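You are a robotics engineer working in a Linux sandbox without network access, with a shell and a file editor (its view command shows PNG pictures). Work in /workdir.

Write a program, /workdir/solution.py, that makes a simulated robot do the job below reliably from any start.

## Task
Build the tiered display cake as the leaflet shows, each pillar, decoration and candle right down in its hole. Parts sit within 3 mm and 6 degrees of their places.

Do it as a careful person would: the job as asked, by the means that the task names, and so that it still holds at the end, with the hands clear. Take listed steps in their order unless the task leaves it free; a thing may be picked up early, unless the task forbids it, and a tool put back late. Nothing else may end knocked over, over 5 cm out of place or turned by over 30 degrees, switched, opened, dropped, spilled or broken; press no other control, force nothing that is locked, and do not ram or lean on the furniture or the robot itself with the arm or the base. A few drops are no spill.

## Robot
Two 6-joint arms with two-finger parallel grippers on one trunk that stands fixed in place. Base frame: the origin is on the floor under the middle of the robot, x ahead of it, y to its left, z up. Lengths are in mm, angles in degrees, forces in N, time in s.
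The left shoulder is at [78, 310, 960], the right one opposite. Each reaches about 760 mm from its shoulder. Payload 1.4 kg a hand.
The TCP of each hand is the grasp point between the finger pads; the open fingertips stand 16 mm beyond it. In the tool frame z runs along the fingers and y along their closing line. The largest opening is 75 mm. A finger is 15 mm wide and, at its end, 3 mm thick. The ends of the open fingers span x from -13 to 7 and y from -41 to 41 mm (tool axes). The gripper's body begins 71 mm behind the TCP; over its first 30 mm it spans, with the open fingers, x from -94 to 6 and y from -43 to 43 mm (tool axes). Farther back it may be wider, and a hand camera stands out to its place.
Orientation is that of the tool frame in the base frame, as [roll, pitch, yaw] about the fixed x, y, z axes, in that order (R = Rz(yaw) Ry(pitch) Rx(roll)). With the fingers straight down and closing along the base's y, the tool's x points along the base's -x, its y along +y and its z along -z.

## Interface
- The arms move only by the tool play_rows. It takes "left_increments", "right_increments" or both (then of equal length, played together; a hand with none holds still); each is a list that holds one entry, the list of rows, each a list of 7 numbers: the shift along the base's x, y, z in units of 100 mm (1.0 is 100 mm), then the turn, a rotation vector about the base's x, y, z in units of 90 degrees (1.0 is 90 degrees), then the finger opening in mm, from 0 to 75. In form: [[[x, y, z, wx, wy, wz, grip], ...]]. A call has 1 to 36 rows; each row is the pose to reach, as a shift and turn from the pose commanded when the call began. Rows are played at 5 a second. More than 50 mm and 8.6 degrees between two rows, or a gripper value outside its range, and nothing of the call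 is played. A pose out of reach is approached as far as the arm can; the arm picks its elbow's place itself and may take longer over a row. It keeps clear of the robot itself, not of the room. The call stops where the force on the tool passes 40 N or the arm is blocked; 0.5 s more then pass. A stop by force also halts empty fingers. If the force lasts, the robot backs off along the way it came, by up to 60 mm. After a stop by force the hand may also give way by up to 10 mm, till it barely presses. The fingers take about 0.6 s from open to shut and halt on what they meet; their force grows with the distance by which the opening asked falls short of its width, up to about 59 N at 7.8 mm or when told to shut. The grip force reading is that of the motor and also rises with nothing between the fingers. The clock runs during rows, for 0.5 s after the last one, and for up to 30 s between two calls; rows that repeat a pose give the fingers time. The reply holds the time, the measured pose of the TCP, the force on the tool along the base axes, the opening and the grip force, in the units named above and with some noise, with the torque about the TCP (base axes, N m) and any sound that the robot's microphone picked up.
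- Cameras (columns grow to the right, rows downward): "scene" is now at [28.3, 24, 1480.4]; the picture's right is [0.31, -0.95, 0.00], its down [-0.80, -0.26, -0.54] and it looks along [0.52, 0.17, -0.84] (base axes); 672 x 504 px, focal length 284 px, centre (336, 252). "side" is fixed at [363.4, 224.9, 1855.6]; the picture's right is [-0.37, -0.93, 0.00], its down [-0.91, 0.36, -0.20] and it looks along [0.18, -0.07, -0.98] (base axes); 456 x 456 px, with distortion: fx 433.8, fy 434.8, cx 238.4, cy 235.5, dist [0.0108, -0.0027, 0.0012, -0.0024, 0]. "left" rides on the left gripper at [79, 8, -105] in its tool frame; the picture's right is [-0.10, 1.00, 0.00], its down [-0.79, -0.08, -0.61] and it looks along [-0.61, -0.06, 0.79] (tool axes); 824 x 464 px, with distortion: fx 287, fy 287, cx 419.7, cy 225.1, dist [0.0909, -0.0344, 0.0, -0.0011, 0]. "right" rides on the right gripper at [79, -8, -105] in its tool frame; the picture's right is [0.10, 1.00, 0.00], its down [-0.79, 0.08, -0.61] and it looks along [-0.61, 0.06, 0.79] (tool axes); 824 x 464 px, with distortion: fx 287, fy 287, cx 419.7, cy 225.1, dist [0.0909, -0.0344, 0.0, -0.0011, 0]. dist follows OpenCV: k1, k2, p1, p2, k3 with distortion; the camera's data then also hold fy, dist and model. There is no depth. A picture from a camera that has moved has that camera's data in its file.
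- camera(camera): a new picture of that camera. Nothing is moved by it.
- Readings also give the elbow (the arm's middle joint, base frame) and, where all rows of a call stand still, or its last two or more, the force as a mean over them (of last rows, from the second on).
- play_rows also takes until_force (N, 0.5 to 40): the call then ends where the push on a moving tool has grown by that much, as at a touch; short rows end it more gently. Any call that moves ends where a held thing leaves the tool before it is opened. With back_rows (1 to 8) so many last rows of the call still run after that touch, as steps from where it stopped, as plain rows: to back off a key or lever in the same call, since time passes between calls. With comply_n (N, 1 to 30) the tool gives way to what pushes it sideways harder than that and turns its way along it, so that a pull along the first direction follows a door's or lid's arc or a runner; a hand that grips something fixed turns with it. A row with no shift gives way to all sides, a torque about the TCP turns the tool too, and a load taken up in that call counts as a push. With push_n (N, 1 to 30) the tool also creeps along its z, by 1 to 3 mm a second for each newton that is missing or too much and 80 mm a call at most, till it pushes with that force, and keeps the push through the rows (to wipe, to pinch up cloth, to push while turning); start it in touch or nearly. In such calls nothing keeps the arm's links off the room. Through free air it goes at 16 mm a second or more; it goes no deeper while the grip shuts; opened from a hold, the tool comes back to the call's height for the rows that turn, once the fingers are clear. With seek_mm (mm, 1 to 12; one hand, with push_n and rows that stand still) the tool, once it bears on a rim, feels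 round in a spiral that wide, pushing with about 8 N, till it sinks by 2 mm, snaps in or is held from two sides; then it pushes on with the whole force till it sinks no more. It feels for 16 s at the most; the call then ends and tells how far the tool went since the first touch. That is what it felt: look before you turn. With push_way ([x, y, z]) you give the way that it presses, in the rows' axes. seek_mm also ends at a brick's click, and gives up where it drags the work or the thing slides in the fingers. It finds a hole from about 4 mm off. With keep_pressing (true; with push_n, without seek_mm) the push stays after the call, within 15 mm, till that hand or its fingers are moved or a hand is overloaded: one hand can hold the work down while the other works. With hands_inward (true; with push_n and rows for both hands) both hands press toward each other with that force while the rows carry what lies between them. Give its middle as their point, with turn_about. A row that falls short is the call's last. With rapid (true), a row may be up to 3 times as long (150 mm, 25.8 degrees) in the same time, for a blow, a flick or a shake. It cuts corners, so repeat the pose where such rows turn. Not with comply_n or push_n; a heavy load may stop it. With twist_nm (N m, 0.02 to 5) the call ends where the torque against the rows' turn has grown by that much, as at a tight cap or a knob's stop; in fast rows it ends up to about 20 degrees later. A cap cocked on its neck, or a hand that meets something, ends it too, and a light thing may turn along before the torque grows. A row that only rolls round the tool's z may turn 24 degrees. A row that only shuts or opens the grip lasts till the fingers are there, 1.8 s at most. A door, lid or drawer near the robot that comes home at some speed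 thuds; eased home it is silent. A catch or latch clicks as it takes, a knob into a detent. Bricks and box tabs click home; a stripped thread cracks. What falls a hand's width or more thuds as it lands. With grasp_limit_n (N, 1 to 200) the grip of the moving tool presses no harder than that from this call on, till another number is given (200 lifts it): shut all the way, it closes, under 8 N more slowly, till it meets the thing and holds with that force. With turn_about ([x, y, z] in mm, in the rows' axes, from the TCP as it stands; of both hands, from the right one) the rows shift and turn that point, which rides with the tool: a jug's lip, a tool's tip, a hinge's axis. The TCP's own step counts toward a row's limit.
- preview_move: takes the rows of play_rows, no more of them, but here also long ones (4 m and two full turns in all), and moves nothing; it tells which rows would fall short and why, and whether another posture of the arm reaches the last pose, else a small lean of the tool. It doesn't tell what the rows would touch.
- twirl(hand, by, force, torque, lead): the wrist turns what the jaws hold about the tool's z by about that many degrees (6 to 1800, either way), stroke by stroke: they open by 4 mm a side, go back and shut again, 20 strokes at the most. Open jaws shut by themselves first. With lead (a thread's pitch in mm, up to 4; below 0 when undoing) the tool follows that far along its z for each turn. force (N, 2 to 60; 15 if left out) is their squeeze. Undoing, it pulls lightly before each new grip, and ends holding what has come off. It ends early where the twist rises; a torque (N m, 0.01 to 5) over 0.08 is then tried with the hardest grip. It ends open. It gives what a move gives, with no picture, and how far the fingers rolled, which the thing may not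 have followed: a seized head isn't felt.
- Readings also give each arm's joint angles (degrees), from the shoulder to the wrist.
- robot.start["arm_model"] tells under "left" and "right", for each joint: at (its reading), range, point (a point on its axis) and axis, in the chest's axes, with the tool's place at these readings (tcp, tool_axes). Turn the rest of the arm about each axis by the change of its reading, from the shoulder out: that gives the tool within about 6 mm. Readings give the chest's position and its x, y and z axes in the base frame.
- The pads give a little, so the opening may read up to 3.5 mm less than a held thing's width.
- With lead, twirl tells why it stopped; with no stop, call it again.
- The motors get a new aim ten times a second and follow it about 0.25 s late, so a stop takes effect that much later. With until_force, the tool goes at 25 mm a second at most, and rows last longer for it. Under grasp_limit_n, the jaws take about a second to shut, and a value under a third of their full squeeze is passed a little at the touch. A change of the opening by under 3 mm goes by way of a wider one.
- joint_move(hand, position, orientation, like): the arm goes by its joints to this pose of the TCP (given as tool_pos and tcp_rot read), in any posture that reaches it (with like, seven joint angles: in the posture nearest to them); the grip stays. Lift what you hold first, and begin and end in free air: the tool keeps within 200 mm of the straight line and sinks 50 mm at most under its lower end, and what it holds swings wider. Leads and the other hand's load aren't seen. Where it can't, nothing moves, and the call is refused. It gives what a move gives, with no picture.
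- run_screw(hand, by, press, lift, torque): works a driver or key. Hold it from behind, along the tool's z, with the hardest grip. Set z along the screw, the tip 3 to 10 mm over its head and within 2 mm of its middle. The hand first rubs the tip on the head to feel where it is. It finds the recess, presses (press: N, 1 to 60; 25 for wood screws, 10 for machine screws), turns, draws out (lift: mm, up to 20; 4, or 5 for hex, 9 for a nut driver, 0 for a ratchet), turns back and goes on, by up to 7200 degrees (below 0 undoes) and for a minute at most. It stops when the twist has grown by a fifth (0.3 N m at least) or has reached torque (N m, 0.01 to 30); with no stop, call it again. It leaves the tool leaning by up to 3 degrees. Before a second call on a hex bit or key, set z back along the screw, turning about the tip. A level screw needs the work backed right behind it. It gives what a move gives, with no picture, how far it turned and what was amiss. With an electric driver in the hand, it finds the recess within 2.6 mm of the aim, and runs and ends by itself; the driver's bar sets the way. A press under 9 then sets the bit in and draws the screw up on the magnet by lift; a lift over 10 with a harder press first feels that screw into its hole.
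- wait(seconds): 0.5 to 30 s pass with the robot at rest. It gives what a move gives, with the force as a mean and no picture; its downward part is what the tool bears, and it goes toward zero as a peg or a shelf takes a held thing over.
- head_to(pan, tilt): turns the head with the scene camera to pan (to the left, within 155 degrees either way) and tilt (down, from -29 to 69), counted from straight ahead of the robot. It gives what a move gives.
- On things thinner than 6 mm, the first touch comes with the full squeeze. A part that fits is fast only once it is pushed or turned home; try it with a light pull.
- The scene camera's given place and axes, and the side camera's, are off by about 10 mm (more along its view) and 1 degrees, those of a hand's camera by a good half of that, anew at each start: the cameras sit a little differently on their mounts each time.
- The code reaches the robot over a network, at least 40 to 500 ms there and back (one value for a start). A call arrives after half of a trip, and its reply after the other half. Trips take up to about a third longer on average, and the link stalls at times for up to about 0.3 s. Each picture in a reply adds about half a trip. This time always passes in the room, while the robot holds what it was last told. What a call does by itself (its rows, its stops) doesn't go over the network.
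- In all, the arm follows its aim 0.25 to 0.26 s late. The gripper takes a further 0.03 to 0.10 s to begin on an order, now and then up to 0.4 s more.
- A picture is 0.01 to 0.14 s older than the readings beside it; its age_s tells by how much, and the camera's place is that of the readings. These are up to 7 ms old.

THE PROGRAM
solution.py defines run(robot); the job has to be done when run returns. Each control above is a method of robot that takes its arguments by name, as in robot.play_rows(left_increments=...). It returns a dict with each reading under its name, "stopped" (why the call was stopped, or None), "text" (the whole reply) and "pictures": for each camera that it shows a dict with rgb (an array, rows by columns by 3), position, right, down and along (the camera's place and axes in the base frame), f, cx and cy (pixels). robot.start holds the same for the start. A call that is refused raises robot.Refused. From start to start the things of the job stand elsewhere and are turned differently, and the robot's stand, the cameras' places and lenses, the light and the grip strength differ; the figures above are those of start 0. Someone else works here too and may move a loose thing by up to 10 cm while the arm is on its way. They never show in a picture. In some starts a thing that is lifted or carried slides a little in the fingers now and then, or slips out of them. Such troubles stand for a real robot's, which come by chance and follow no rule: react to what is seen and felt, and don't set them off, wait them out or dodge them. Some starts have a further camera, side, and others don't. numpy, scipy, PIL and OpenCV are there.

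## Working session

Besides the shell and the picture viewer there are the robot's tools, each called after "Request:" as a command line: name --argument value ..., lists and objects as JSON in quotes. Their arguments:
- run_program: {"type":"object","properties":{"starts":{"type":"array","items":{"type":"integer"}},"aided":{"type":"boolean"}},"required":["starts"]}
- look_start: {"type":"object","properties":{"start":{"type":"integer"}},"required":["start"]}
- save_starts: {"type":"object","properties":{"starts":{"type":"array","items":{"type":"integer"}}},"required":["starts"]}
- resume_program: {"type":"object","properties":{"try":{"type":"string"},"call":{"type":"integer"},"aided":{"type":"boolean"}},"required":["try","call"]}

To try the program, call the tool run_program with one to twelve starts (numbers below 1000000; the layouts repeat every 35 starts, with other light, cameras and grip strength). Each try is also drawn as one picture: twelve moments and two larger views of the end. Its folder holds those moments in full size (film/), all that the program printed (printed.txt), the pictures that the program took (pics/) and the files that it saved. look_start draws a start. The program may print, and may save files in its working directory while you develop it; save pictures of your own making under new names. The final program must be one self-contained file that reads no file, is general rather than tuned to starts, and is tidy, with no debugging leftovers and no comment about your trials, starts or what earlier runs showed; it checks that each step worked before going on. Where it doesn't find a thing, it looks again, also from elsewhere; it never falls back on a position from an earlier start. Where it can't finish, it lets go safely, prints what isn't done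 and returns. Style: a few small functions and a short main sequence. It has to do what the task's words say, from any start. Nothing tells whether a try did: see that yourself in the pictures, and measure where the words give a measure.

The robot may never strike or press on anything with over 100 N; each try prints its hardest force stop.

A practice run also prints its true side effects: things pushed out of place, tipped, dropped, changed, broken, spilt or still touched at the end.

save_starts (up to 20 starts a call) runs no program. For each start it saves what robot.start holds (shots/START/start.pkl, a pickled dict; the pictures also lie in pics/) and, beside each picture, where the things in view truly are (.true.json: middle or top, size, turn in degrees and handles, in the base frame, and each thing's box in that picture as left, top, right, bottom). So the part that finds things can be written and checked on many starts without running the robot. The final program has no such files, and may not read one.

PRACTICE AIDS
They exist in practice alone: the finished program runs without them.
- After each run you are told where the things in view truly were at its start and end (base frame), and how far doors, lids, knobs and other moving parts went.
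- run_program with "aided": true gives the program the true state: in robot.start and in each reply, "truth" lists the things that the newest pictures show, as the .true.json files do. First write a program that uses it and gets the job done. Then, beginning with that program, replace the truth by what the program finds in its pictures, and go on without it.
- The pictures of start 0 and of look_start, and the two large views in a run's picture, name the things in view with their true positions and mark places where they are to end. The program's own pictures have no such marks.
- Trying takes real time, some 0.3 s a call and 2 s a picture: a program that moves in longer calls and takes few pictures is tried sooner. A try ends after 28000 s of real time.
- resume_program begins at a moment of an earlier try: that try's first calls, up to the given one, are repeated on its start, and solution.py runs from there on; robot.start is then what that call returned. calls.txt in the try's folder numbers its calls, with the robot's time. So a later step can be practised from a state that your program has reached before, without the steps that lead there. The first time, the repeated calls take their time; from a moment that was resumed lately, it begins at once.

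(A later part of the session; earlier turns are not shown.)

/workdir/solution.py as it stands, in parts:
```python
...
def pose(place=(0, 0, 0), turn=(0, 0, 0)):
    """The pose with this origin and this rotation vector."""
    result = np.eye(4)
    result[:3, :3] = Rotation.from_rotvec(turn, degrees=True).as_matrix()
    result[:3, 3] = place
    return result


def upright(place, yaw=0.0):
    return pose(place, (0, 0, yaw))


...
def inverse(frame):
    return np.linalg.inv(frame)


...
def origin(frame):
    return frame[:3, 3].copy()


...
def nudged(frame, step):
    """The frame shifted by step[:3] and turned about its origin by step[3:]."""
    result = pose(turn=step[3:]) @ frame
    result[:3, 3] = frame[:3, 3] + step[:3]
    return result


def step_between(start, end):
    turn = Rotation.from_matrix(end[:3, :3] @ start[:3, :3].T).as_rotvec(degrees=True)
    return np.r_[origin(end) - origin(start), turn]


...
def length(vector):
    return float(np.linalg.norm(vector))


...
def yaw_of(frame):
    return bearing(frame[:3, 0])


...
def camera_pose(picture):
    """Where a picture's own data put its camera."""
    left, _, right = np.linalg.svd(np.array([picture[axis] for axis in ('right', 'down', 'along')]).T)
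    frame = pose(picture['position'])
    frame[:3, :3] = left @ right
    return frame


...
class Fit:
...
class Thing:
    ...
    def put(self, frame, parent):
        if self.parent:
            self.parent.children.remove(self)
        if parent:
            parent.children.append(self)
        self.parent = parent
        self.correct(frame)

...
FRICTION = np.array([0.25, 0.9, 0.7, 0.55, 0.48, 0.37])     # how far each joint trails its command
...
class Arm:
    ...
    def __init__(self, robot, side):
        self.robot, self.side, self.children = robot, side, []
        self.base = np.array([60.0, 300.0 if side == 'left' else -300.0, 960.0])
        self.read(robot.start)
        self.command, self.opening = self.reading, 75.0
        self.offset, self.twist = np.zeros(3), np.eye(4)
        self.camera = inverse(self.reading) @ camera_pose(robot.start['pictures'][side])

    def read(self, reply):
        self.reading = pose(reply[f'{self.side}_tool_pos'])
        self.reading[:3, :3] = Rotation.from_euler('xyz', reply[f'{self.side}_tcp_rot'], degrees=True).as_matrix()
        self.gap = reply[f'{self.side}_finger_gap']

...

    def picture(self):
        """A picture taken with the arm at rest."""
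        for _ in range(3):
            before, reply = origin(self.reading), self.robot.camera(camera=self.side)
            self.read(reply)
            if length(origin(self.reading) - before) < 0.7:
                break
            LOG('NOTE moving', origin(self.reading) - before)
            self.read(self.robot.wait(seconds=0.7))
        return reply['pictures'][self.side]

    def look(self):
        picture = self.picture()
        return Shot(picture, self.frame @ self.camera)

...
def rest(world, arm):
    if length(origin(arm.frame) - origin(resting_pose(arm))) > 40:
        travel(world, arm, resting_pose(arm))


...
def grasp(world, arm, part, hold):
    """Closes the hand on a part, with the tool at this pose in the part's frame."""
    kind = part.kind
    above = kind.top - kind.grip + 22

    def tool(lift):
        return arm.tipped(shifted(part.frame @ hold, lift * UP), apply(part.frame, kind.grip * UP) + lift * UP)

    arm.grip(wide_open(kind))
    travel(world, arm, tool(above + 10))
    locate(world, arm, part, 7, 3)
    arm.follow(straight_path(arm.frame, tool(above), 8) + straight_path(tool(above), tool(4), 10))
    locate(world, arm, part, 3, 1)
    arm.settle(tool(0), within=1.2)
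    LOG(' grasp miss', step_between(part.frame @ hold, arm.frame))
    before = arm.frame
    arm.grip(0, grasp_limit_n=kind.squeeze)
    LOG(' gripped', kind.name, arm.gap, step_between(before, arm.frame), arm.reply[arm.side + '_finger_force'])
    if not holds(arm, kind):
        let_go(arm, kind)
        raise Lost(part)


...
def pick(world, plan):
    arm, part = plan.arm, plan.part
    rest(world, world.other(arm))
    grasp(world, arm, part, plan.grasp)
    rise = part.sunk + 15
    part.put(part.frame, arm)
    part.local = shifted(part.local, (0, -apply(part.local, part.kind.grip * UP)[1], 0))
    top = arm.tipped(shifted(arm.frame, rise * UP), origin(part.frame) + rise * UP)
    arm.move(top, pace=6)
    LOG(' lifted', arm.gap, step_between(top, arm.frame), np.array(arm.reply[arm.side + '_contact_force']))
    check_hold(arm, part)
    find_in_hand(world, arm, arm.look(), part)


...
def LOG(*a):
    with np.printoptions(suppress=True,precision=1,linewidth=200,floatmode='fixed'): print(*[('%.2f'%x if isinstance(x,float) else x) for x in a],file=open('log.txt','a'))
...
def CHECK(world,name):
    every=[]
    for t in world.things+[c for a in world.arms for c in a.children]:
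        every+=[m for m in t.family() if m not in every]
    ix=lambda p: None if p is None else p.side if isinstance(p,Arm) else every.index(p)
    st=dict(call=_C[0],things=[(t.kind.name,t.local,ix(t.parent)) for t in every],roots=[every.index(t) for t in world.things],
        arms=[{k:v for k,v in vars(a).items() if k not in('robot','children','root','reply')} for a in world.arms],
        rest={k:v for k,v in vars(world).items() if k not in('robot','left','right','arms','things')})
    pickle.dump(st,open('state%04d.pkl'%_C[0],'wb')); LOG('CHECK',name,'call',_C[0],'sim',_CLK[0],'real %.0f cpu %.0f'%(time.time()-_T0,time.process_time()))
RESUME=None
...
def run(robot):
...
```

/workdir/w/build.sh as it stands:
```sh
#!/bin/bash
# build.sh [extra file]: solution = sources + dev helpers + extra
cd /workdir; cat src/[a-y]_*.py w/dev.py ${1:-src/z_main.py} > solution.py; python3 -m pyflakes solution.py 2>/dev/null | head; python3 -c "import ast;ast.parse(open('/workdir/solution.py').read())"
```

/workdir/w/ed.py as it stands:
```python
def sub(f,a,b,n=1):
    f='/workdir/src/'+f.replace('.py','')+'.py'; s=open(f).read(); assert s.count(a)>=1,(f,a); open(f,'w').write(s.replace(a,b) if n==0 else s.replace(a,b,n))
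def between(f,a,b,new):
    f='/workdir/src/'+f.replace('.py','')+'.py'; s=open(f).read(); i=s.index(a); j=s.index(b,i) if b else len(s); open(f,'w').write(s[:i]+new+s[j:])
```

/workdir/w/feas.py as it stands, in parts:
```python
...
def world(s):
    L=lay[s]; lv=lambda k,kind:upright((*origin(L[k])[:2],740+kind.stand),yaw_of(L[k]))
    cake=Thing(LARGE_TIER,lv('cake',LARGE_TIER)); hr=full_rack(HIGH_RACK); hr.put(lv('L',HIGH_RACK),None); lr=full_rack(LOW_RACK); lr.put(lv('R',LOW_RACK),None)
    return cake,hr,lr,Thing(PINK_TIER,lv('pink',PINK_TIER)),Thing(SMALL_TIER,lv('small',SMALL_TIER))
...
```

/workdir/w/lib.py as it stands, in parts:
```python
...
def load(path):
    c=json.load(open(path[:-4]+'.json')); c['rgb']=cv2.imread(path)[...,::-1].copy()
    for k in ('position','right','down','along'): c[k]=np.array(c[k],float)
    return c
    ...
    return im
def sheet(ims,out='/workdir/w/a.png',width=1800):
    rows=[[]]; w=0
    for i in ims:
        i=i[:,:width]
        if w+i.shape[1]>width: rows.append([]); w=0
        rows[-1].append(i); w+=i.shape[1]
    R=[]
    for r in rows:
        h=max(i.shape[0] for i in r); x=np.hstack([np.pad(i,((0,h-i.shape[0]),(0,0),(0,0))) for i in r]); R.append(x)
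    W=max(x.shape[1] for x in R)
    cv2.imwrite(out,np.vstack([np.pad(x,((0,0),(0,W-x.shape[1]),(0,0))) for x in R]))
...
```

Request:
run_program --starts '[3,10,14,2,12,5,50,52,53,54,55,56]'

```text
start 3: the program crashed; ended at 4 s after 2 calls; force stops 0; side effects: none; picture: runs/027_start3/film.png
truly, at the start (base frame, mm): large cake tier middle [562.0, 197.0, 781.0], turned -88.0 degrees; cake pillar middle [447.0, 606.0, 796.0], turned -72.0 degrees; sugar rose middle [394.0, 589.0, 781.0], turned -72.0 degrees; candle holder middle [461.0, -176.0, 765.0], turned -88.0 degrees; cake candle middle [517.0, -174.0, 780.0], turned -88.0 degrees; cake pillar middle [462.0, 558.0, 796.0], turned -72.0 degrees; sugar rose middle [409.0, 541.0, 781.0], turned -72.0 degrees; candle holder middle [459.0, -126.0, 765.0], turned -88.0 degrees; cake candle middle [515.0, -124.0, 780.0], turned -88.0 degrees; cake pillar middle [477.0, 511.0, 796.0], turned -72.0 degrees; sugar rose middle [424.0, 494.0, 781.0], turned -72.0 degrees; candle holder middle [457.0, -76.0, 765.0], turned -88.0 degrees; cake candle middle [513.0, -74.0, 780.0], turned -88.0 degrees; cake pillar middle [493.0, 463.0, 796.0], turned -72.0 degrees; sugar rose middle [439.0, 446.0, 781.0], turned -72.0 degrees; candle holder middle [455.0, -26.0, 765.0], turned -88.0 degrees
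truly, at the end (base frame, mm): large cake tier middle [562.0, 197.0, 781.0], turned -88.0 degrees; cake pillar middle [447.0, 606.0, 796.0], turned -72.0 degrees; sugar rose middle [394.0, 589.0, 781.0], turned -72.0 degrees; candle holder middle [461.0, -176.0, 765.0], turned -88.0 degrees; cake candle middle [517.0, -174.0, 780.0], turned -88.0 degrees; cake pillar middle [462.0, 558.0, 796.0], turned -72.0 degrees; sugar rose middle [409.0, 541.0, 781.0], turned -72.0 degrees; candle holder middle [459.0, -126.0, 765.0], turned -88.0 degrees; cake candle middle [515.0, -124.0, 780.0], turned -88.0 degrees; cake pillar middle [477.0, 511.0, 796.0], turned -72.0 degrees; sugar rose middle [424.0, 494.0, 781.0], turned -72.0 degrees; candle holder middle [457.0, -76.0, 765.0], turned -88.0 degrees; cake candle middle [513.0, -74.0, 780.0], turned -88.0 degrees; cake pillar middle [493.0, 463.0, 796.0], turned -72.0 degrees; sugar rose middle [439.0, 446.0, 781.0], turned -72.0 degrees; candle holder middle [455.0, -26.0, 765.0], turned -88.0 degrees
Traceback (most recent call last):
  File "solution.py", line 1776, in run
    build(world)
    ~~~~~^^^^^^^
  File "solution.py", line 1752, in build
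    prepare(world)
    ~~~~~~~^^^^^^^
  File "solution.py", line 1741, in prepare
    calibrate(arm)
    ~~~~~~~~~^^^^^
  File "solution.py", line 1160, in calibrate
    camera, share = camera_on_tool(arm.picture(), stated, 75)
                                   ~~~~~~~~~~~^^
  File "solution.py", line 941, in picture
    self.read(reply)
    ~~~~~~~~~^^^^^^^
  File "solution.py", line 833, in read
    self.reading = pose(reply[f'{self.side}_tool_pos'])
                        ~~~~~^^^^^^^^^^^^^^^^^^^^^^^^^
KeyError: 'left_tool_pos'

start 10: the program crashed; ended at 4 s after 2 calls; force stops 0; side effects: none; picture: runs/027_start10/film.png
truly, at the start (base frame, mm): large cake tier middle [558.0, 154.0, 781.0], turned -92.0 degrees; cake pillar middle [508.0, 533.0, 796.0], turned -91.0 degrees; sugar rose middle [452.0, 535.0, 781.0], turned -91.0 degrees; candle holder middle [454.0, -268.0, 765.0], turned -93.0 degrees; cake candle middle [510.0, -271.0, 780.0], turned -93.0 degrees; cake pillar middle [507.0, 483.0, 796.0], turned -91.0 degrees; sugar rose middle [451.0, 485.0, 781.0], turned -91.0 degrees; candle holder middle [456.0, -218.0, 765.0], turned -93.0 degrees; cake candle middle [512.0, -221.0, 780.0], turned -93.0 degrees; cake pillar middle [506.0, 433.0, 796.0], turned -91.0 degrees; sugar rose middle [450.0, 435.0, 781.0], turned -91.0 degrees; candle holder middle [459.0, -168.0, 765.0], turned -93.0 degrees; cake candle middle [515.0, -171.0, 780.0], turned -93.0 degrees; cake pillar middle [505.0, 383.0, 796.0], turned -91.0 degrees; sugar rose middle [449.0, 385.0, 781.0], turned -91.0 degrees; candle holder middle [461.0, -118.0, 765.0], turned -93.0 degrees
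truly, at the end (base frame, mm): large cake tier middle [558.0, 154.0, 781.0], turned -92.0 degrees; cake pillar middle [508.0, 533.0, 796.0], turned -91.0 degrees; sugar rose middle [452.0, 535.0, 781.0], turned -91.0 degrees; candle holder middle [454.0, -268.0, 765.0], turned -93.0 degrees; cake candle middle [510.0, -271.0, 780.0], turned -93.0 degrees; cake pillar middle [507.0, 483.0, 796.0], turned -91.0 degrees; sugar rose middle [451.0, 485.0, 781.0], turned -91.0 degrees; candle holder middle [456.0, -218.0, 765.0], turned -93.0 degrees; cake candle middle [512.0, -221.0, 780.0], turned -93.0 degrees; cake pillar middle [506.0, 433.0, 796.0], turned -91.0 degrees; sugar rose middle [450.0, 435.0, 781.0], turned -91.0 degrees; candle holder middle [459.0, -168.0, 765.0], turned -93.0 degrees; cake candle middle [515.0, -171.0, 780.0], turned -93.0 degrees; cake pillar middle [505.0, 383.0, 796.0], turned -91.0 degrees; sugar rose middle [449.0, 385.0, 781.0], turned -91.0 degrees; candle holder middle [461.0, -118.0, 765.0], turned -93.0 degrees
Traceback (most recent call last):
  File "solution.py", line 1776, in run
    build(world)
    ~~~~~^^^^^^^
  File "solution.py", line 1752, in build
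    prepare(world)
    ~~~~~~~^^^^^^^
  File "solution.py", line 1741, in prepare
    calibrate(arm)
    ~~~~~~~~~^^^^^
  File "solution.py", line 1160, in calibrate
    camera, share = camera_on_tool(arm.picture(), stated, 75)
                                   ~~~~~~~~~~~^^
  File "solution.py", line 941, in picture
    self.read(reply)
    ~~~~~~~~~^^^^^^^
  File "solution.py", line 833, in read
    self.reading = pose(reply[f'{self.side}_tool_pos'])
                        ~~~~~^^^^^^^^^^^^^^^^^^^^^^^^^
KeyError: 'left_tool_pos'

start 14: the program crashed; ended at 4 s after 2 calls; force stops 0; side effects: none; picture: runs/027_start14/film.png
truly, at the start (base frame, mm): large cake tier middle [584.0, 152.0, 781.0], turned -89.0 degrees; cake pillar middle [507.0, 532.0, 796.0], turned -101.0 degrees; sugar rose middle [452.0, 543.0, 781.0], turned -101.0 degrees; candle holder middle [458.0, -251.0, 765.0], turned -92.0 degrees; cake candle middle [514.0, -253.0, 780.0], turned -92.0 degrees; cake pillar middle [497.0, 483.0, 796.0], turned -101.0 degrees; sugar rose middle [442.0, 494.0, 781.0], turned -101.0 degrees; candle holder middle [460.0, -201.0, 765.0], turned -92.0 degrees; cake candle middle [516.0, -203.0, 780.0], turned -92.0 degrees; cake pillar middle [488.0, 434.0, 796.0], turned -101.0 degrees; sugar rose middle [433.0, 445.0, 781.0], turned -101.0 degrees; candle holder middle [462.0, -151.0, 765.0], turned -92.0 degrees; cake candle middle [518.0, -153.0, 780.0], turned -92.0 degrees; cake pillar middle [478.0, 385.0, 796.0], turned -101.0 degrees; sugar rose middle [423.0, 396.0, 781.0], turned -101.0 degrees; candle holder middle [463.0, -101.0, 765.0], turned -92.0 degrees
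truly, at the end (base frame, mm): large cake tier middle [584.0, 152.0, 781.0], turned -89.0 degrees; cake pillar middle [507.0, 532.0, 796.0], turned -101.0 degrees; sugar rose middle [452.0, 543.0, 781.0], turned -101.0 degrees; candle holder middle [458.0, -251.0, 765.0], turned -92.0 degrees; cake candle middle [514.0, -253.0, 780.0], turned -92.0 degrees; cake pillar middle [497.0, 483.0, 796.0], turned -101.0 degrees; sugar rose middle [442.0, 494.0, 781.0], turned -101.0 degrees; candle holder middle [460.0, -201.0, 765.0], turned -92.0 degrees; cake candle middle [516.0, -203.0, 780.0], turned -92.0 degrees; cake pillar middle [488.0, 434.0, 796.0], turned -101.0 degrees; sugar rose middle [433.0, 445.0, 781.0], turned -101.0 degrees; candle holder middle [462.0, -151.0, 765.0], turned -92.0 degrees; cake candle middle [518.0, -153.0, 780.0], turned -92.0 degrees; cake pillar middle [478.0, 385.0, 796.0], turned -101.0 degrees; sugar rose middle [423.0, 396.0, 781.0], turned -101.0 degrees; candle holder middle [463.0, -101.0, 765.0], turned -92.0 degrees
Traceback (most recent call last):
  File "solution.py", line 1776, in run
    build(world)
    ~~~~~^^^^^^^
  File "solution.py", line 1752, in build
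    prepare(world)
    ~~~~~~~^^^^^^^
  File "solution.py", line 1741, in prepare
    calibrate(arm)
    ~~~~~~~~~^^^^^
  File "solution.py", line 1160, in calibrate
    camera, share = camera_on_tool(arm.picture(), stated, 75)
                                   ~~~~~~~~~~~^^
  File "solution.py", line 941, in picture
    self.read(reply)
    ~~~~~~~~~^^^^^^^
  File "solution.py", line 833, in read
    self.reading = pose(reply[f'{self.side}_tool_pos'])
                        ~~~~~^^^^^^^^^^^^^^^^^^^^^^^^^
KeyError: 'left_tool_pos'

start 2: the program crashed; ended at 4 s after 2 calls; force stops 0; side effects: none; picture: runs/027_start2/film.png
truly, at the start (base frame, mm): large cake tier middle [562.0, 173.0, 781.0], turned -94.0 degrees; cake pillar middle [455.0, 580.0, 796.0], turned -96.0 degrees; sugar rose middle [400.0, 586.0, 781.0], turned -96.0 degrees; candle holder middle [446.0, -271.0, 765.0], turned -86.0 degrees; cake candle middle [502.0, -266.0, 780.0], turned -86.0 degrees; cake pillar middle [450.0, 530.0, 796.0], turned -96.0 degrees; sugar rose middle [394.0, 536.0, 781.0], turned -96.0 degrees; candle holder middle [442.0, -221.0, 765.0], turned -86.0 degrees; cake candle middle [498.0, -217.0, 780.0], turned -86.0 degrees; cake pillar middle [445.0, 480.0, 796.0], turned -96.0 degrees; sugar rose middle [389.0, 486.0, 781.0], turned -96.0 degrees; candle holder middle [439.0, -171.0, 765.0], turned -86.0 degrees; cake candle middle [495.0, -167.0, 780.0], turned -86.0 degrees; cake pillar middle [439.0, 431.0, 796.0], turned -96.0 degrees; sugar rose middle [384.0, 437.0, 781.0], turned -96.0 degrees; candle holder middle [435.0, -121.0, 765.0], turned -86.0 degrees
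truly, at the end (base frame, mm): large cake tier middle [562.0, 173.0, 781.0], turned -94.0 degrees; cake pillar middle [455.0, 580.0, 796.0], turned -96.0 degrees; sugar rose middle [400.0, 586.0, 781.0], turned -96.0 degrees; candle holder middle [446.0, -271.0, 765.0], turned -86.0 degrees; cake candle middle [502.0, -266.0, 780.0], turned -86.0 degrees; cake pillar middle [450.0, 530.0, 796.0], turned -96.0 degrees; sugar rose middle [394.0, 536.0, 781.0], turned -96.0 degrees; candle holder middle [442.0, -221.0, 765.0], turned -86.0 degrees; cake candle middle [498.0, -217.0, 780.0], turned -86.0 degrees; cake pillar middle [445.0, 480.0, 796.0], turned -96.0 degrees; sugar rose middle [389.0, 486.0, 781.0], turned -96.0 degrees; candle holder middle [439.0, -171.0, 765.0], turned -86.0 degrees; cake candle middle [495.0, -167.0, 780.0], turned -86.0 degrees; cake pillar middle [439.0, 431.0, 796.0], turned -96.0 degrees; sugar rose middle [384.0, 437.0, 781.0], turned -96.0 degrees; candle holder middle [435.0, -121.0, 765.0], turned -86.0 degrees
Traceback (most recent call last):
  File "solution.py", line 1776, in run
    build(world)
    ~~~~~^^^^^^^
  File "solution.py", line 1752, in build
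    prepare(world)
    ~~~~~~~^^^^^^^
  File "solution.py", line 1741, in prepare
    calibrate(arm)
    ~~~~~~~~~^^^^^
  File "solution.py", line 1160, in calibrate
    camera, share = camera_on_tool(arm.picture(), stated, 75)
                                   ~~~~~~~~~~~^^
  File "solution.py", line 941, in picture
    self.read(reply)
    ~~~~~~~~~^^^^^^^
  File "solution.py", line 833, in read
    self.reading = pose(reply[f'{self.side}_tool_pos'])
                        ~~~~~^^^^^^^^^^^^^^^^^^^^^^^^^
KeyError: 'left_tool_pos'

start 12: the program crashed; ended at 5 s after 2 calls; force stops 0; side effects: none; picture: runs/027_start12/film.png
truly, at the start (base frame, mm): large cake tier middle [597.0, 146.0, 781.0], turned -90.0 degrees; cake pillar middle [500.0, 546.0, 796.0], turned -90.0 degrees; sugar rose middle [444.0, 546.0, 781.0], turned -90.0 degrees; candle holder middle [406.0, -243.0, 765.0], turned -96.0 degrees; cake candle middle [462.0, -249.0, 780.0], turned -96.0 degrees; cake pillar middle [500.0, 496.0, 796.0], turned -90.0 degrees; sugar rose middle [444.0, 496.0, 781.0], turned -90.0 degrees; candle holder middle [412.0, -193.0, 765.0], turned -96.0 degrees; cake candle middle [467.0, -199.0, 780.0], turned -96.0 degrees; cake pillar middle [500.0, 446.0, 796.0], turned -90.0 degrees; sugar rose middle [444.0, 446.0, 781.0], turned -90.0 degrees; candle holder middle [417.0, -143.0, 765.0], turned -96.0 degrees; cake candle middle [473.0, -150.0, 780.0], turned -96.0 degrees; cake pillar middle [500.0, 396.0, 796.0], turned -90.0 degrees; sugar rose middle [444.0, 396.0, 781.0], turned -90.0 degrees; candle holder middle [423.0, -94.0, 765.0], turned -96.0 degrees
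truly, at the end (base frame, mm): large cake tier middle [597.0, 146.0, 781.0], turned -90.0 degrees; cake pillar middle [500.0, 546.0, 796.0], turned -90.0 degrees; sugar rose middle [444.0, 546.0, 781.0], turned -90.0 degrees; candle holder middle [406.0, -243.0, 765.0], turned -96.0 degrees; cake candle middle [462.0, -249.0, 780.0], turned -96.0 degrees; cake pillar middle [500.0, 496.0, 796.0], turned -90.0 degrees; sugar rose middle [444.0, 496.0, 781.0], turned -90.0 degrees; candle holder middle [412.0, -193.0, 765.0], turned -96.0 degrees; cake candle middle [467.0, -199.0, 780.0], turned -96.0 degrees; cake pillar middle [500.0, 446.0, 796.0], turned -90.0 degrees; sugar rose middle [444.0, 446.0, 781.0], turned -90.0 degrees; candle holder middle [417.0, -143.0, 765.0], turned -96.0 degrees; cake candle middle [473.0, -150.0, 780.0], turned -96.0 degrees; cake pillar middle [500.0, 396.0, 796.0], turned -90.0 degrees; sugar rose middle [444.0, 396.0, 781.0], turned -90.0 degrees; candle holder middle [423.0, -94.0, 765.0], turned -96.0 degrees
Traceback (most recent call last):
  File "solution.py", line 1776, in run
    build(world)
    ~~~~~^^^^^^^
  File "solution.py", line 1752, in build
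    prepare(world)
    ~~~~~~~^^^^^^^
  File "solution.py", line 1741, in prepare
    calibrate(arm)
    ~~~~~~~~~^^^^^
  File "solution.py", line 1160, in calibrate
    camera, share = camera_on_tool(arm.picture(), stated, 75)
                                   ~~~~~~~~~~~^^
  File "solution.py", line 941, in picture
    self.read(reply)
    ~~~~~~~~~^^^^^^^
  File "solution.py", line 833, in read
    self.reading = pose(reply[f'{self.side}_tool_pos'])
                        ~~~~~^^^^^^^^^^^^^^^^^^^^^^^^^
KeyError: 'left_tool_pos'

start 5: the program crashed; ended at 5 s after 2 calls; force stops 0; side effects: none; picture: runs/027_start5/film.png
truly, at the start (base frame, mm): large cake tier middle [600.0, 196.0, 781.0], turned -90.0 degrees; cake pillar middle [486.0, 607.0, 796.0], turned -86.0 degrees; sugar rose middle [430.0, 603.0, 781.0], turned -86.0 degrees; candle holder middle [417.0, -243.0, 765.0], turned -103.0 degrees; cake candle middle [472.0, -256.0, 780.0], turned -103.0 degrees; cake pillar middle [490.0, 557.0, 796.0], turned -86.0 degrees; sugar rose middle [434.0, 553.0, 781.0], turned -86.0 degrees; candle holder middle [429.0, -194.0, 765.0], turned -103.0 degrees; cake candle middle [483.0, -207.0, 780.0], turned -103.0 degrees; cake pillar middle [493.0, 507.0, 796.0], turned -86.0 degrees; sugar rose middle [437.0, 503.0, 781.0], turned -86.0 degrees; candle holder middle [440.0, -145.0, 765.0], turned -103.0 degrees; cake candle middle [495.0, -158.0, 780.0], turned -103.0 degrees; cake pillar middle [497.0, 457.0, 796.0], turned -86.0 degrees; sugar rose middle [441.0, 453.0, 781.0], turned -86.0 degrees; candle holder middle [452.0, -97.0, 765.0], turned -103.0 degrees
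truly, at the end (base frame, mm): large cake tier middle [600.0, 196.0, 781.0], turned -90.0 degrees; cake pillar middle [486.0, 607.0, 796.0], turned -86.0 degrees; sugar rose middle [430.0, 603.0, 781.0], turned -86.0 degrees; candle holder middle [417.0, -243.0, 765.0], turned -103.0 degrees; cake candle middle [472.0, -256.0, 780.0], turned -103.0 degrees; cake pillar middle [490.0, 557.0, 796.0], turned -86.0 degrees; sugar rose middle [434.0, 553.0, 781.0], turned -86.0 degrees; candle holder middle [429.0, -194.0, 765.0], turned -103.0 degrees; cake candle middle [483.0, -207.0, 780.0], turned -103.0 degrees; cake pillar middle [493.0, 507.0, 796.0], turned -86.0 degrees; sugar rose middle [437.0, 503.0, 781.0], turned -86.0 degrees; candle holder middle [440.0, -145.0, 765.0], turned -103.0 degrees; cake candle middle [495.0, -158.0, 780.0], turned -103.0 degrees; cake pillar middle [497.0, 457.0, 796.0], turned -86.0 degrees; sugar rose middle [441.0, 453.0, 781.0], turned -86.0 degrees; candle holder middle [452.0, -97.0, 765.0], turned -103.0 degrees
Traceback (most recent call last):
  File "solution.py", line 1776, in run
    build(world)
    ~~~~~^^^^^^^
  File "solution.py", line 1752, in build
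    prepare(world)
    ~~~~~~~^^^^^^^
  File "solution.py", line 1741, in prepare
    calibrate(arm)
    ~~~~~~~~~^^^^^
  File "solution.py", line 1160, in calibrate
    camera, share = camera_on_tool(arm.picture(), stated, 75)
                                   ~~~~~~~~~~~^^
  File "solution.py", line 941, in picture
    self.read(reply)
    ~~~~~~~~~^^^^^^^
  File "solution.py", line 833, in read
    self.reading = pose(reply[f'{self.side}_tool_pos'])
                        ~~~~~^^^^^^^^^^^^^^^^^^^^^^^^^
KeyError: 'left_tool_pos'

start 50: the program crashed; ended at 4 s after 2 calls; force stops 0; side effects: none; picture: runs/027_start50/film.png
truly, at the start (base frame, mm): large cake tier middle [593.0, 192.0, 781.0], turned -85.0 degrees; cake pillar middle [478.0, 579.0, 796.0], turned -94.0 degrees; sugar rose middle [423.0, 582.0, 781.0], turned -94.0 degrees; candle holder middle [469.0, -193.0, 765.0], turned -78.0 degrees; cake candle middle [523.0, -181.0, 780.0], turned -78.0 degrees; cake pillar middle [475.0, 529.0, 796.0], turned -94.0 degrees; sugar rose middle [419.0, 533.0, 781.0], turned -94.0 degrees; candle holder middle [458.0, -144.0, 765.0], turned -78.0 degrees; cake candle middle [513.0, -133.0, 780.0], turned -78.0 degrees; cake pillar middle [471.0, 479.0, 796.0], turned -94.0 degrees; sugar rose middle [416.0, 483.0, 781.0], turned -94.0 degrees; candle holder middle [448.0, -95.0, 765.0], turned -78.0 degrees; cake candle middle [502.0, -84.0, 780.0], turned -78.0 degrees; cake pillar middle [468.0, 429.0, 796.0], turned -94.0 degrees; sugar rose middle [412.0, 433.0, 781.0], turned -94.0 degrees; candle holder middle [437.0, -47.0, 765.0], turned -78.0 degrees
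truly, at the end (base frame, mm): large cake tier middle [593.0, 192.0, 781.0], turned -85.0 degrees; cake pillar middle [478.0, 579.0, 796.0], turned -94.0 degrees; sugar rose middle [423.0, 582.0, 781.0], turned -94.0 degrees; candle holder middle [469.0, -193.0, 765.0], turned -78.0 degrees; cake candle middle [523.0, -181.0, 780.0], turned -78.0 degrees; cake pillar middle [475.0, 529.0, 796.0], turned -94.0 degrees; sugar rose middle [419.0, 533.0, 781.0], turned -94.0 degrees; candle holder middle [458.0, -144.0, 765.0], turned -78.0 degrees; cake candle middle [513.0, -133.0, 780.0], turned -78.0 degrees; cake pillar middle [471.0, 479.0, 796.0], turned -94.0 degrees; sugar rose middle [416.0, 483.0, 781.0], turned -94.0 degrees; candle holder middle [448.0, -95.0, 765.0], turned -78.0 degrees; cake candle middle [502.0, -84.0, 780.0], turned -78.0 degrees; cake pillar middle [468.0, 429.0, 796.0], turned -94.0 degrees; sugar rose middle [412.0, 433.0, 781.0], turned -94.0 degrees; candle holder middle [437.0, -47.0, 765.0], turned -78.0 degrees
Traceback (most recent call last):
  File "solution.py", line 1776, in run
    build(world)
    ~~~~~^^^^^^^
  File "solution.py", line 1752, in build
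    prepare(world)
    ~~~~~~~^^^^^^^
  File "solution.py", line 1741, in prepare
    calibrate(arm)
    ~~~~~~~~~^^^^^
  File "solution.py", line 1160, in calibrate
    camera, share = camera_on_tool(arm.picture(), stated, 75)
                                   ~~~~~~~~~~~^^
  File "solution.py", line 941, in picture
    self.read(reply)
    ~~~~~~~~~^^^^^^^
  File "solution.py", line 833, in read
    self.reading = pose(reply[f'{self.side}_tool_pos'])
                        ~~~~~^^^^^^^^^^^^^^^^^^^^^^^^^
KeyError: 'left_tool_pos'

start 52: the program crashed; ended at 4 s after 2 calls; force stops 0; side effects: none; picture: runs/027_start52/film.png
truly, at the start (base frame, mm): large cake tier middle [553.0, 177.0, 781.0], turned -90.0 degrees; cake pillar middle [435.0, 594.0, 796.0], turned -77.0 degrees; sugar rose middle [381.0, 581.0, 781.0], turned -77.0 degrees; candle holder middle [457.0, -206.0, 765.0], turned -93.0 degrees; cake candle middle [512.0, -209.0, 780.0], turned -93.0 degrees; cake pillar middle [447.0, 545.0, 796.0], turned -77.0 degrees; sugar rose middle [392.0, 533.0, 781.0], turned -77.0 degrees; candle holder middle [459.0, -156.0, 765.0], turned -93.0 degrees; cake candle middle [515.0, -159.0, 780.0], turned -93.0 degrees; cake pillar middle [458.0, 497.0, 796.0], turned -77.0 degrees; sugar rose middle [404.0, 484.0, 781.0], turned -77.0 degrees; candle holder middle [462.0, -106.0, 765.0], turned -93.0 degrees; cake candle middle [518.0, -109.0, 780.0], turned -93.0 degrees; cake pillar middle [470.0, 448.0, 796.0], turned -77.0 degrees; sugar rose middle [415.0, 435.0, 781.0], turned -77.0 degrees; candle holder middle [465.0, -56.0, 765.0], turned -93.0 degrees
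truly, at the end (base frame, mm): large cake tier middle [553.0, 177.0, 781.0], turned -90.0 degrees; cake pillar middle [435.0, 594.0, 796.0], turned -77.0 degrees; sugar rose middle [381.0, 581.0, 781.0], turned -77.0 degrees; candle holder middle [457.0, -206.0, 765.0], turned -93.0 degrees; cake candle middle [512.0, -209.0, 780.0], turned -93.0 degrees; cake pillar middle [447.0, 545.0, 796.0], turned -77.0 degrees; sugar rose middle [392.0, 533.0, 781.0], turned -77.0 degrees; candle holder middle [459.0, -156.0, 765.0], turned -93.0 degrees; cake candle middle [515.0, -159.0, 780.0], turned -93.0 degrees; cake pillar middle [458.0, 497.0, 796.0], turned -77.0 degrees; sugar rose middle [404.0, 484.0, 781.0], turned -77.0 degrees; candle holder middle [462.0, -106.0, 765.0], turned -93.0 degrees; cake candle middle [518.0, -109.0, 780.0], turned -93.0 degrees; cake pillar middle [470.0, 448.0, 796.0], turned -77.0 degrees; sugar rose middle [415.0, 435.0, 781.0], turned -77.0 degrees; candle holder middle [465.0, -56.0, 765.0], turned -93.0 degrees
Traceback (most recent call last):
  File "solution.py", line 1776, in run
    build(world)
    ~~~~~^^^^^^^
  File "solution.py", line 1752, in build
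    prepare(world)
    ~~~~~~~^^^^^^^
  File "solution.py", line 1741, in prepare
    calibrate(arm)
    ~~~~~~~~~^^^^^
  File "solution.py", line 1160, in calibrate
    camera, share = camera_on_tool(arm.picture(), stated, 75)
                                   ~~~~~~~~~~~^^
  File "solution.py", line 941, in picture
    self.read(reply)
    ~~~~~~~~~^^^^^^^
  File "solution.py", line 833, in read
    self.reading = pose(reply[f'{self.side}_tool_pos'])
                        ~~~~~^^^^^^^^^^^^^^^^^^^^^^^^^
KeyError: 'left_tool_pos'

start 53: the program crashed; ended at 5 s after 2 calls; force stops 0; side effects: none; picture: runs/027_start53/film.png
truly, at the start (base frame, mm): large cake tier middle [592.0, 156.0, 781.0], turned -91.0 degrees; cake pillar middle [480.0, 553.0, 796.0], turned -88.0 degrees; sugar rose middle [424.0, 551.0, 781.0], turned -88.0 degrees; candle holder middle [464.0, -267.0, 765.0], turned -93.0 degrees; cake candle middle [520.0, -270.0, 780.0], turned -93.0 degrees; cake pillar middle [482.0, 503.0, 796.0], turned -88.0 degrees; sugar rose middle [426.0, 501.0, 781.0], turned -88.0 degrees; candle holder middle [466.0, -218.0, 765.0], turned -93.0 degrees; cake candle middle [522.0, -220.0, 780.0], turned -93.0 degrees; cake pillar middle [483.0, 453.0, 796.0], turned -88.0 degrees; sugar rose middle [427.0, 451.0, 781.0], turned -88.0 degrees; candle holder middle [469.0, -168.0, 765.0], turned -93.0 degrees; cake candle middle [525.0, -170.0, 780.0], turned -93.0 degrees; cake pillar middle [485.0, 403.0, 796.0], turned -88.0 degrees; sugar rose middle [429.0, 401.0, 781.0], turned -88.0 degrees; candle holder middle [471.0, -118.0, 765.0], turned -93.0 degrees
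truly, at the end (base frame, mm): large cake tier middle [592.0, 156.0, 781.0], turned -91.0 degrees; cake pillar middle [480.0, 553.0, 796.0], turned -88.0 degrees; sugar rose middle [424.0, 551.0, 781.0], turned -88.0 degrees; candle holder middle [464.0, -267.0, 765.0], turned -93.0 degrees; cake candle middle [520.0, -270.0, 780.0], turned -93.0 degrees; cake pillar middle [482.0, 503.0, 796.0], turned -88.0 degrees; sugar rose middle [426.0, 501.0, 781.0], turned -88.0 degrees; candle holder middle [466.0, -218.0, 765.0], turned -93.0 degrees; cake candle middle [522.0, -220.0, 780.0], turned -93.0 degrees; cake pillar middle [483.0, 453.0, 796.0], turned -88.0 degrees; sugar rose middle [427.0, 451.0, 781.0], turned -88.0 degrees; candle holder middle [469.0, -168.0, 765.0], turned -93.0 degrees; cake candle middle [525.0, -170.0, 780.0], turned -93.0 degrees; cake pillar middle [485.0, 403.0, 796.0], turned -88.0 degrees; sugar rose middle [429.0, 401.0, 781.0], turned -88.0 degrees; candle holder middle [471.0, -118.0, 765.0], turned -93.0 degrees
Traceback (most recent call last):
  File "solution.py", line 1776, in run
    build(world)
    ~~~~~^^^^^^^
  File "solution.py", line 1752, in build
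    prepare(world)
    ~~~~~~~^^^^^^^
  File "solution.py", line 1741, in prepare
    calibrate(arm)
    ~~~~~~~~~^^^^^
  File "solution.py", line 1160, in calibrate
    camera, share = camera_on_tool(arm.picture(), stated, 75)
                                   ~~~~~~~~~~~^^
  File "solution.py", line 941, in picture
    self.read(reply)
    ~~~~~~~~~^^^^^^^
  File "solution.py", line 833, in read
    self.reading = pose(reply[f'{self.side}_tool_pos'])
                        ~~~~~^^^^^^^^^^^^^^^^^^^^^^^^^
KeyError: 'left_tool_pos'

start 54: the program crashed; ended at 4 s after 2 calls; force stops 0; side effects: none; picture: runs/027_start54/film.png
truly, at the start (base frame, mm): large cake tier middle [604.0, 155.0, 781.0], turned -84.0 degrees; cake pillar middle [457.0, 575.0, 796.0], turned -92.0 degrees; sugar rose middle [401.0, 578.0, 781.0], turned -92.0 degrees; candle holder middle [443.0, -225.0, 765.0], turned -99.0 degrees; cake candle middle [498.0, -234.0, 780.0], turned -99.0 degrees; cake pillar middle [455.0, 525.0, 796.0], turned -92.0 degrees; sugar rose middle [399.0, 528.0, 781.0], turned -92.0 degrees; candle holder middle [451.0, -176.0, 765.0], turned -99.0 degrees; cake candle middle [506.0, -184.0, 780.0], turned -99.0 degrees; cake pillar middle [453.0, 475.0, 796.0], turned -92.0 degrees; sugar rose middle [397.0, 478.0, 781.0], turned -92.0 degrees; candle holder middle [458.0, -126.0, 765.0], turned -99.0 degrees; cake candle middle [514.0, -135.0, 780.0], turned -99.0 degrees; cake pillar middle [451.0, 426.0, 796.0], turned -92.0 degrees; sugar rose middle [395.0, 428.0, 781.0], turned -92.0 degrees; candle holder middle [466.0, -77.0, 765.0], turned -99.0 degrees
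truly, at the end (base frame, mm): large cake tier middle [604.0, 155.0, 781.0], turned -84.0 degrees; cake pillar middle [457.0, 575.0, 796.0], turned -92.0 degrees; sugar rose middle [401.0, 578.0, 781.0], turned -92.0 degrees; candle holder middle [443.0, -225.0, 765.0], turned -99.0 degrees; cake candle middle [498.0, -234.0, 780.0], turned -99.0 degrees; cake pillar middle [455.0, 525.0, 796.0], turned -92.0 degrees; sugar rose middle [399.0, 528.0, 781.0], turned -92.0 degrees; candle holder middle [451.0, -176.0, 765.0], turned -99.0 degrees; cake candle middle [506.0, -184.0, 780.0], turned -99.0 degrees; cake pillar middle [453.0, 475.0, 796.0], turned -92.0 degrees; sugar rose middle [397.0, 478.0, 781.0], turned -92.0 degrees; candle holder middle [458.0, -126.0, 765.0], turned -99.0 degrees; cake candle middle [514.0, -135.0, 780.0], turned -99.0 degrees; cake pillar middle [451.0, 426.0, 796.0], turned -92.0 degrees; sugar rose middle [395.0, 428.0, 781.0], turned -92.0 degrees; candle holder middle [466.0, -77.0, 765.0], turned -99.0 degrees
Traceback (most recent call last):
  File "solution.py", line 1776, in run
    build(world)
    ~~~~~^^^^^^^
  File "solution.py", line 1752, in build
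    prepare(world)
    ~~~~~~~^^^^^^^
  File "solution.py", line 1741, in prepare
    calibrate(arm)
    ~~~~~~~~~^^^^^
  File "solution.py", line 1160, in calibrate
    camera, share = camera_on_tool(arm.picture(), stated, 75)
                                   ~~~~~~~~~~~^^
  File "solution.py", line 941, in picture
    self.read(reply)
    ~~~~~~~~~^^^^^^^
  File "solution.py", line 833, in read
    self.reading = pose(reply[f'{self.side}_tool_pos'])
                        ~~~~~^^^^^^^^^^^^^^^^^^^^^^^^^
KeyError: 'left_tool_pos'

start 55: the program crashed; ended at 4 s after 2 calls; force stops 0; side effects: none; picture: runs/027_start55/film.png
truly, at the start (base frame, mm): large cake tier middle [598.0, 195.0, 781.0], turned -88.0 degrees; cake pillar middle [482.0, 573.0, 796.0], turned -87.0 degrees; sugar rose middle [427.0, 571.0, 781.0], turned -87.0 degrees; candle holder middle [431.0, -212.0, 765.0], turned -100.0 degrees; cake candle middle [486.0, -221.0, 780.0], turned -100.0 degrees; cake pillar middle [485.0, 523.0, 796.0], turned -87.0 degrees; sugar rose middle [429.0, 521.0, 781.0], turned -87.0 degrees; candle holder middle [439.0, -162.0, 765.0], turned -100.0 degrees; cake candle middle [495.0, -172.0, 780.0], turned -100.0 degrees; cake pillar middle [487.0, 473.0, 796.0], turned -87.0 degrees; sugar rose middle [431.0, 471.0, 781.0], turned -87.0 degrees; candle holder middle [448.0, -113.0, 765.0], turned -100.0 degrees; cake candle middle [503.0, -123.0, 780.0], turned -100.0 degrees; cake pillar middle [489.0, 423.0, 796.0], turned -87.0 degrees; sugar rose middle [434.0, 421.0, 781.0], turned -87.0 degrees; candle holder middle [456.0, -64.0, 765.0], turned -100.0 degrees
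truly, at the end (base frame, mm): large cake tier middle [598.0, 195.0, 781.0], turned -88.0 degrees; cake pillar middle [482.0, 573.0, 796.0], turned -87.0 degrees; sugar rose middle [427.0, 571.0, 781.0], turned -87.0 degrees; candle holder middle [431.0, -212.0, 765.0], turned -100.0 degrees; cake candle middle [486.0, -221.0, 780.0], turned -100.0 degrees; cake pillar middle [485.0, 523.0, 796.0], turned -87.0 degrees; sugar rose middle [429.0, 521.0, 781.0], turned -87.0 degrees; candle holder middle [439.0, -162.0, 765.0], turned -100.0 degrees; cake candle middle [495.0, -172.0, 780.0], turned -100.0 degrees; cake pillar middle [487.0, 473.0, 796.0], turned -87.0 degrees; sugar rose middle [431.0, 471.0, 781.0], turned -87.0 degrees; candle holder middle [448.0, -113.0, 765.0], turned -100.0 degrees; cake candle middle [503.0, -123.0, 780.0], turned -100.0 degrees; cake pillar middle [489.0, 423.0, 796.0], turned -87.0 degrees; sugar rose middle [434.0, 421.0, 781.0], turned -87.0 degrees; candle holder middle [456.0, -64.0, 765.0], turned -100.0 degrees
Traceback (most recent call last):
  File "solution.py", line 1776, in run
    build(world)
    ~~~~~^^^^^^^
  File "solution.py", line 1752, in build
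    prepare(world)
    ~~~~~~~^^^^^^^
  File "solution.py", line 1741, in prepare
    calibrate(arm)
    ~~~~~~~~~^^^^^
  File "solution.py", line 1160, in calibrate
    camera, share = camera_on_tool(arm.picture(), stated, 75)
                                   ~~~~~~~~~~~^^
  File "solution.py", line 941, in picture
    self.read(reply)
    ~~~~~~~~~^^^^^^^
  File "solution.py", line 833, in read
    self.reading = pose(reply[f'{self.side}_tool_pos'])
                        ~~~~~^^^^^^^^^^^^^^^^^^^^^^^^^
KeyError: 'left_tool_pos'

start 56: the program crashed; ended at 4 s after 2 calls; force stops 0; side effects: none; picture: runs/027_start56/film.png
truly, at the start (base frame, mm): large cake tier middle [546.0, 129.0, 781.0], turned -86.0 degrees; cake pillar middle [435.0, 537.0, 796.0], turned -75.0 degrees; sugar rose middle [381.0, 523.0, 781.0], turned -75.0 degrees; candle holder middle [404.0, -307.0, 765.0], turned -95.0 degrees; cake candle middle [459.0, -312.0, 780.0], turned -95.0 degrees; cake pillar middle [448.0, 488.0, 796.0], turned -75.0 degrees; sugar rose middle [394.0, 474.0, 781.0], turned -75.0 degrees; candle holder middle [408.0, -257.0, 765.0], turned -95.0 degrees; cake candle middle [464.0, -262.0, 780.0], turned -95.0 degrees; cake pillar middle [460.0, 440.0, 796.0], turned -75.0 degrees; sugar rose middle [406.0, 426.0, 781.0], turned -75.0 degrees; candle holder middle [413.0, -207.0, 765.0], turned -95.0 degrees; cake candle middle [468.0, -212.0, 780.0], turned -95.0 degrees; cake pillar middle [473.0, 391.0, 796.0], turned -75.0 degrees; sugar rose middle [419.0, 377.0, 781.0], turned -75.0 degrees; candle holder middle [417.0, -157.0, 765.0], turned -95.0 degrees
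truly, at the end (base frame, mm): large cake tier middle [546.0, 129.0, 781.0], turned -86.0 degrees; cake pillar middle [435.0, 537.0, 796.0], turned -75.0 degrees; sugar rose middle [381.0, 523.0, 781.0], turned -75.0 degrees; candle holder middle [404.0, -307.0, 765.0], turned -95.0 degrees; cake candle middle [459.0, -312.0, 780.0], turned -95.0 degrees; cake pillar middle [448.0, 488.0, 796.0], turned -75.0 degrees; sugar rose middle [394.0, 474.0, 781.0], turned -75.0 degrees; candle holder middle [408.0, -257.0, 765.0], turned -95.0 degrees; cake candle middle [464.0, -262.0, 780.0], turned -95.0 degrees; cake pillar middle [460.0, 440.0, 796.0], turned -75.0 degrees; sugar rose middle [406.0, 426.0, 781.0], turned -75.0 degrees; candle holder middle [413.0, -207.0, 765.0], turned -95.0 degrees; cake candle middle [468.0, -212.0, 780.0], turned -95.0 degrees; cake pillar middle [473.0, 391.0, 796.0], turned -75.0 degrees; sugar rose middle [419.0, 377.0, 781.0], turned -75.0 degrees; candle holder middle [417.0, -157.0, 765.0], turned -95.0 degrees
Traceback (most recent call last):
  File "solution.py", line 1776, in run
    build(world)
    ~~~~~^^^^^^^
  File "solution.py", line 1752, in build
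    prepare(world)
    ~~~~~~~^^^^^^^
  File "solution.py", line 1741, in prepare
    calibrate(arm)
    ~~~~~~~~~^^^^^
  File "solution.py", line 1160, in calibrate
    camera, share = camera_on_tool(arm.picture(), stated, 75)
                                   ~~~~~~~~~~~^^
  File "solution.py", line 941, in picture
    self.read(reply)
    ~~~~~~~~~^^^^^^^
  File "solution.py", line 833, in read
    self.reading = pose(reply[f'{self.side}_tool_pos'])
                        ~~~~~^^^^^^^^^^^^^^^^^^^^^^^^^
KeyError: 'left_tool_pos'
```

```bash
cd /workdir/w; cat > t.py <<'E'
from ed import *
between('f_arm','    def picture(self):','    def look(self):','''    def picture(self):
        """A picture taken with the arm at rest."""
        for _ in range(3):
            picture = self.robot.camera(camera=self.side)['pictures'][self.side]
            if length(picture['position'] - origin(self.reading @ self.mount)) < 0.8:
                break
            LOG('NOTE moving', picture['position'] - origin(self.reading @ self.mount))
            self.read(self.robot.wait(seconds=0.7))
        return picture

''')
sub('f_arm',"        self.camera = inverse(self.reading) @ camera_pose(","        self.camera = self.mount = inverse(self.reading) @ camera_pose(")
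E
python3 t.py; cat > dry.py <<'E'
"""dry run of a solution file on a fake robot with perfect vision: dry.py FILE LAYOUT [faults]"""
import sys,os,pickle,numpy as np,tempfile,time
src=open(sys.argv[1]).read(); s=int(sys.argv[2]); faults=sys.argv[3:]
lay=pickle.load(open('/workdir/w/lay.pkl','rb'))[s]; start=pickle.load(open(f'/workdir/shots/{s}/start.pkl','rb'))
os.makedirs('/tmp/dry',exist_ok=True); os.chdir('/tmp/dry'); os.system('rm -f /tmp/dry/*')
exec(compile(src,sys.argv[1],'exec'),globals())
def SEEN(*a): pass
class Fake:
    class Refused(Exception): pass
    def __init__(r):
        r.start=start; r.T={}; r.gap={}; r.M={}; r.n=0; r.width=0
        for side in ('left','right'):
            T=pose(start[side+'_tool_pos']); T[:3,:3]=Rotation.from_euler('xyz',start[side+'_tcp_rot'],degrees=True).as_matrix()
            r.T[side]=T; r.gap[side]=75.; r.M[side]=inverse(T)@camera_pose(start['pictures'][side])
    def reply(r):
        r.n+=1; out=dict(stopped=None,text='',time_s=r.n,pictures={})
        for side,T in r.T.items():
            out[side+'_tool_pos']=origin(T).tolist(); out[side+'_tcp_rot']=Rotation.from_matrix(T[:3,:3]).as_euler('xyz',degrees=True).tolist()
            out[side+'_finger_gap']=r.gap[side]; out[side+'_finger_force']=0.; out[side+'_contact_force']=[0,0,0]
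        return out
    def play_rows(r,left_increments=None,right_increments=None,**k):
        for side,rows in (('left',left_increments),('right',right_increments)):
            if rows:
                a=np.array(rows[0]); assert 1<=len(a)<=36 and np.isfinite(a).all() and 0<=a[:,6].min() and a[:,6].max()<=75
                fr=[r.T[side]]+[nudged(r.T[side],row[:6]*np.repeat([100,90],3)) for row in a]
                for p,q in zip(fr,fr[1:]): d=step_between(p,q); assert length(d[:3])<=50 and length(d[3:])<=8.6,d
                r.T[side]=fr[-1]; r.gap[side]=max(a[-1,6],r.width)
        return r.reply()
    def wait(r,seconds): return r.reply()
    def head_to(r,pan,tilt): return r.reply()
    def camera(r,camera):
        p=dict(start['pictures'][camera])
        if camera in r.T: C=r.T[camera]@r.M[camera]; p.update(position=origin(C),right=C[:3,0],down=C[:3,1],along=C[:3,2])
        return dict(stopped=None,text='',pictures={camera:p})
R=Fake(); FRICTION=FRICTION*0.01
def find_edges(shot,pixels,normals,colours,reach): return np.zeros(len(pixels)),np.full(len(pixels),20.)
def best_shift(*a): return np.zeros(2)
def fit_turn(shot,model,frame,*a): return Fit(frame,1,100)
def table_edge(*a): return 320.
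def survey(world,things):
    for t,k in zip(things,('cake','pink','small','L','R')): t.put(upright((*origin(lay[k])[:2],740+t.kind.stand),yaw_of(lay[k])),None); world.things.append(t)
_grasp=grasp
def grasp(world,arm,part,hold): R.width=part.kind.width-.5; return _grasp(world,arm,part,hold)
for f in faults: exec(open('/workdir/w/'+f).read())
t=time.time(); run(R); print('calls',R.n,'cpu %.0f'%(time.time()-t))
E
cd ..; w/build.sh; timeout 570 python3 w/dry.py solution.py 7 2>&1 | tail; grep "TROUBLE\|PUSHED\|NOTE\|END\|side view 7" /tmp/dry/log.txt
```

```text
Not done: a rose could not be put in its place
calls 256 cpu 75
TROUBLE the rose did not go into its place
TROUBLE the rose did not go into its place
TROUBLE the rose did not go into its place
TROUBLE the rose did not go into its place
TROUBLE the rose did not go into its place
TROUBLE the rose did not go into its place
TROUBLE final a rose could not be put in its place
```

```bash
cd /workdir; sed -i 's/^_grasp=grasp/Arm.dip=lambda self,d: self.move(shifted(self.frame,-d*UP)); Arm.drift=lambda self,p: np.zeros(3)\n_grasp=grasp/' w/dry.py; timeout 570 python3 w/dry.py solution.py 7 2>&1 | tail; grep "TROUBLE\|PUSHED\|NOTE\|END\|side view 7" /tmp/dry/log.txt;  grep -A1 "PLAN pink" /tmp/dry/log.txt | head -1; grep "side view" /tmp/dry/log.txt | awk '{printf "%s/%s ",$3,$5}'
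```

```text
calls 386 cpu 131
 side view 76 97 0.65
 side view 70 88 0.44
PUSHED 15.00 [535.0 191.5 822.0] 0.00 home [565.0 170.0 822.0] 0.00
PUSHED -35.00 [578.3 160.5 822.0] 0.00 home [565.0 170.0 822.0] 0.00
CHECK END call 678 sim 386 real 131 cpu 134
PLAN pink tier left [50.0 -7.5 -7.5 30.0 30.0] [707.5 397.6 813.4]
29.00/0.37 37.00/0.75 37.00/0.66 37.00/0.75 37.00/0.75 29.00/0.56 29.00/0.89 29.00/0.72 29.00/0.50 17.40/0.45 35.00/0.89 21.00/0.62 21.00/0.55 21.00/0.00 76/0.65 21.00/0.58 15.00/0.37 15.00/0.44 15.00/0.08 70/0.44 15.00/0.37 25.00/0.70 
```

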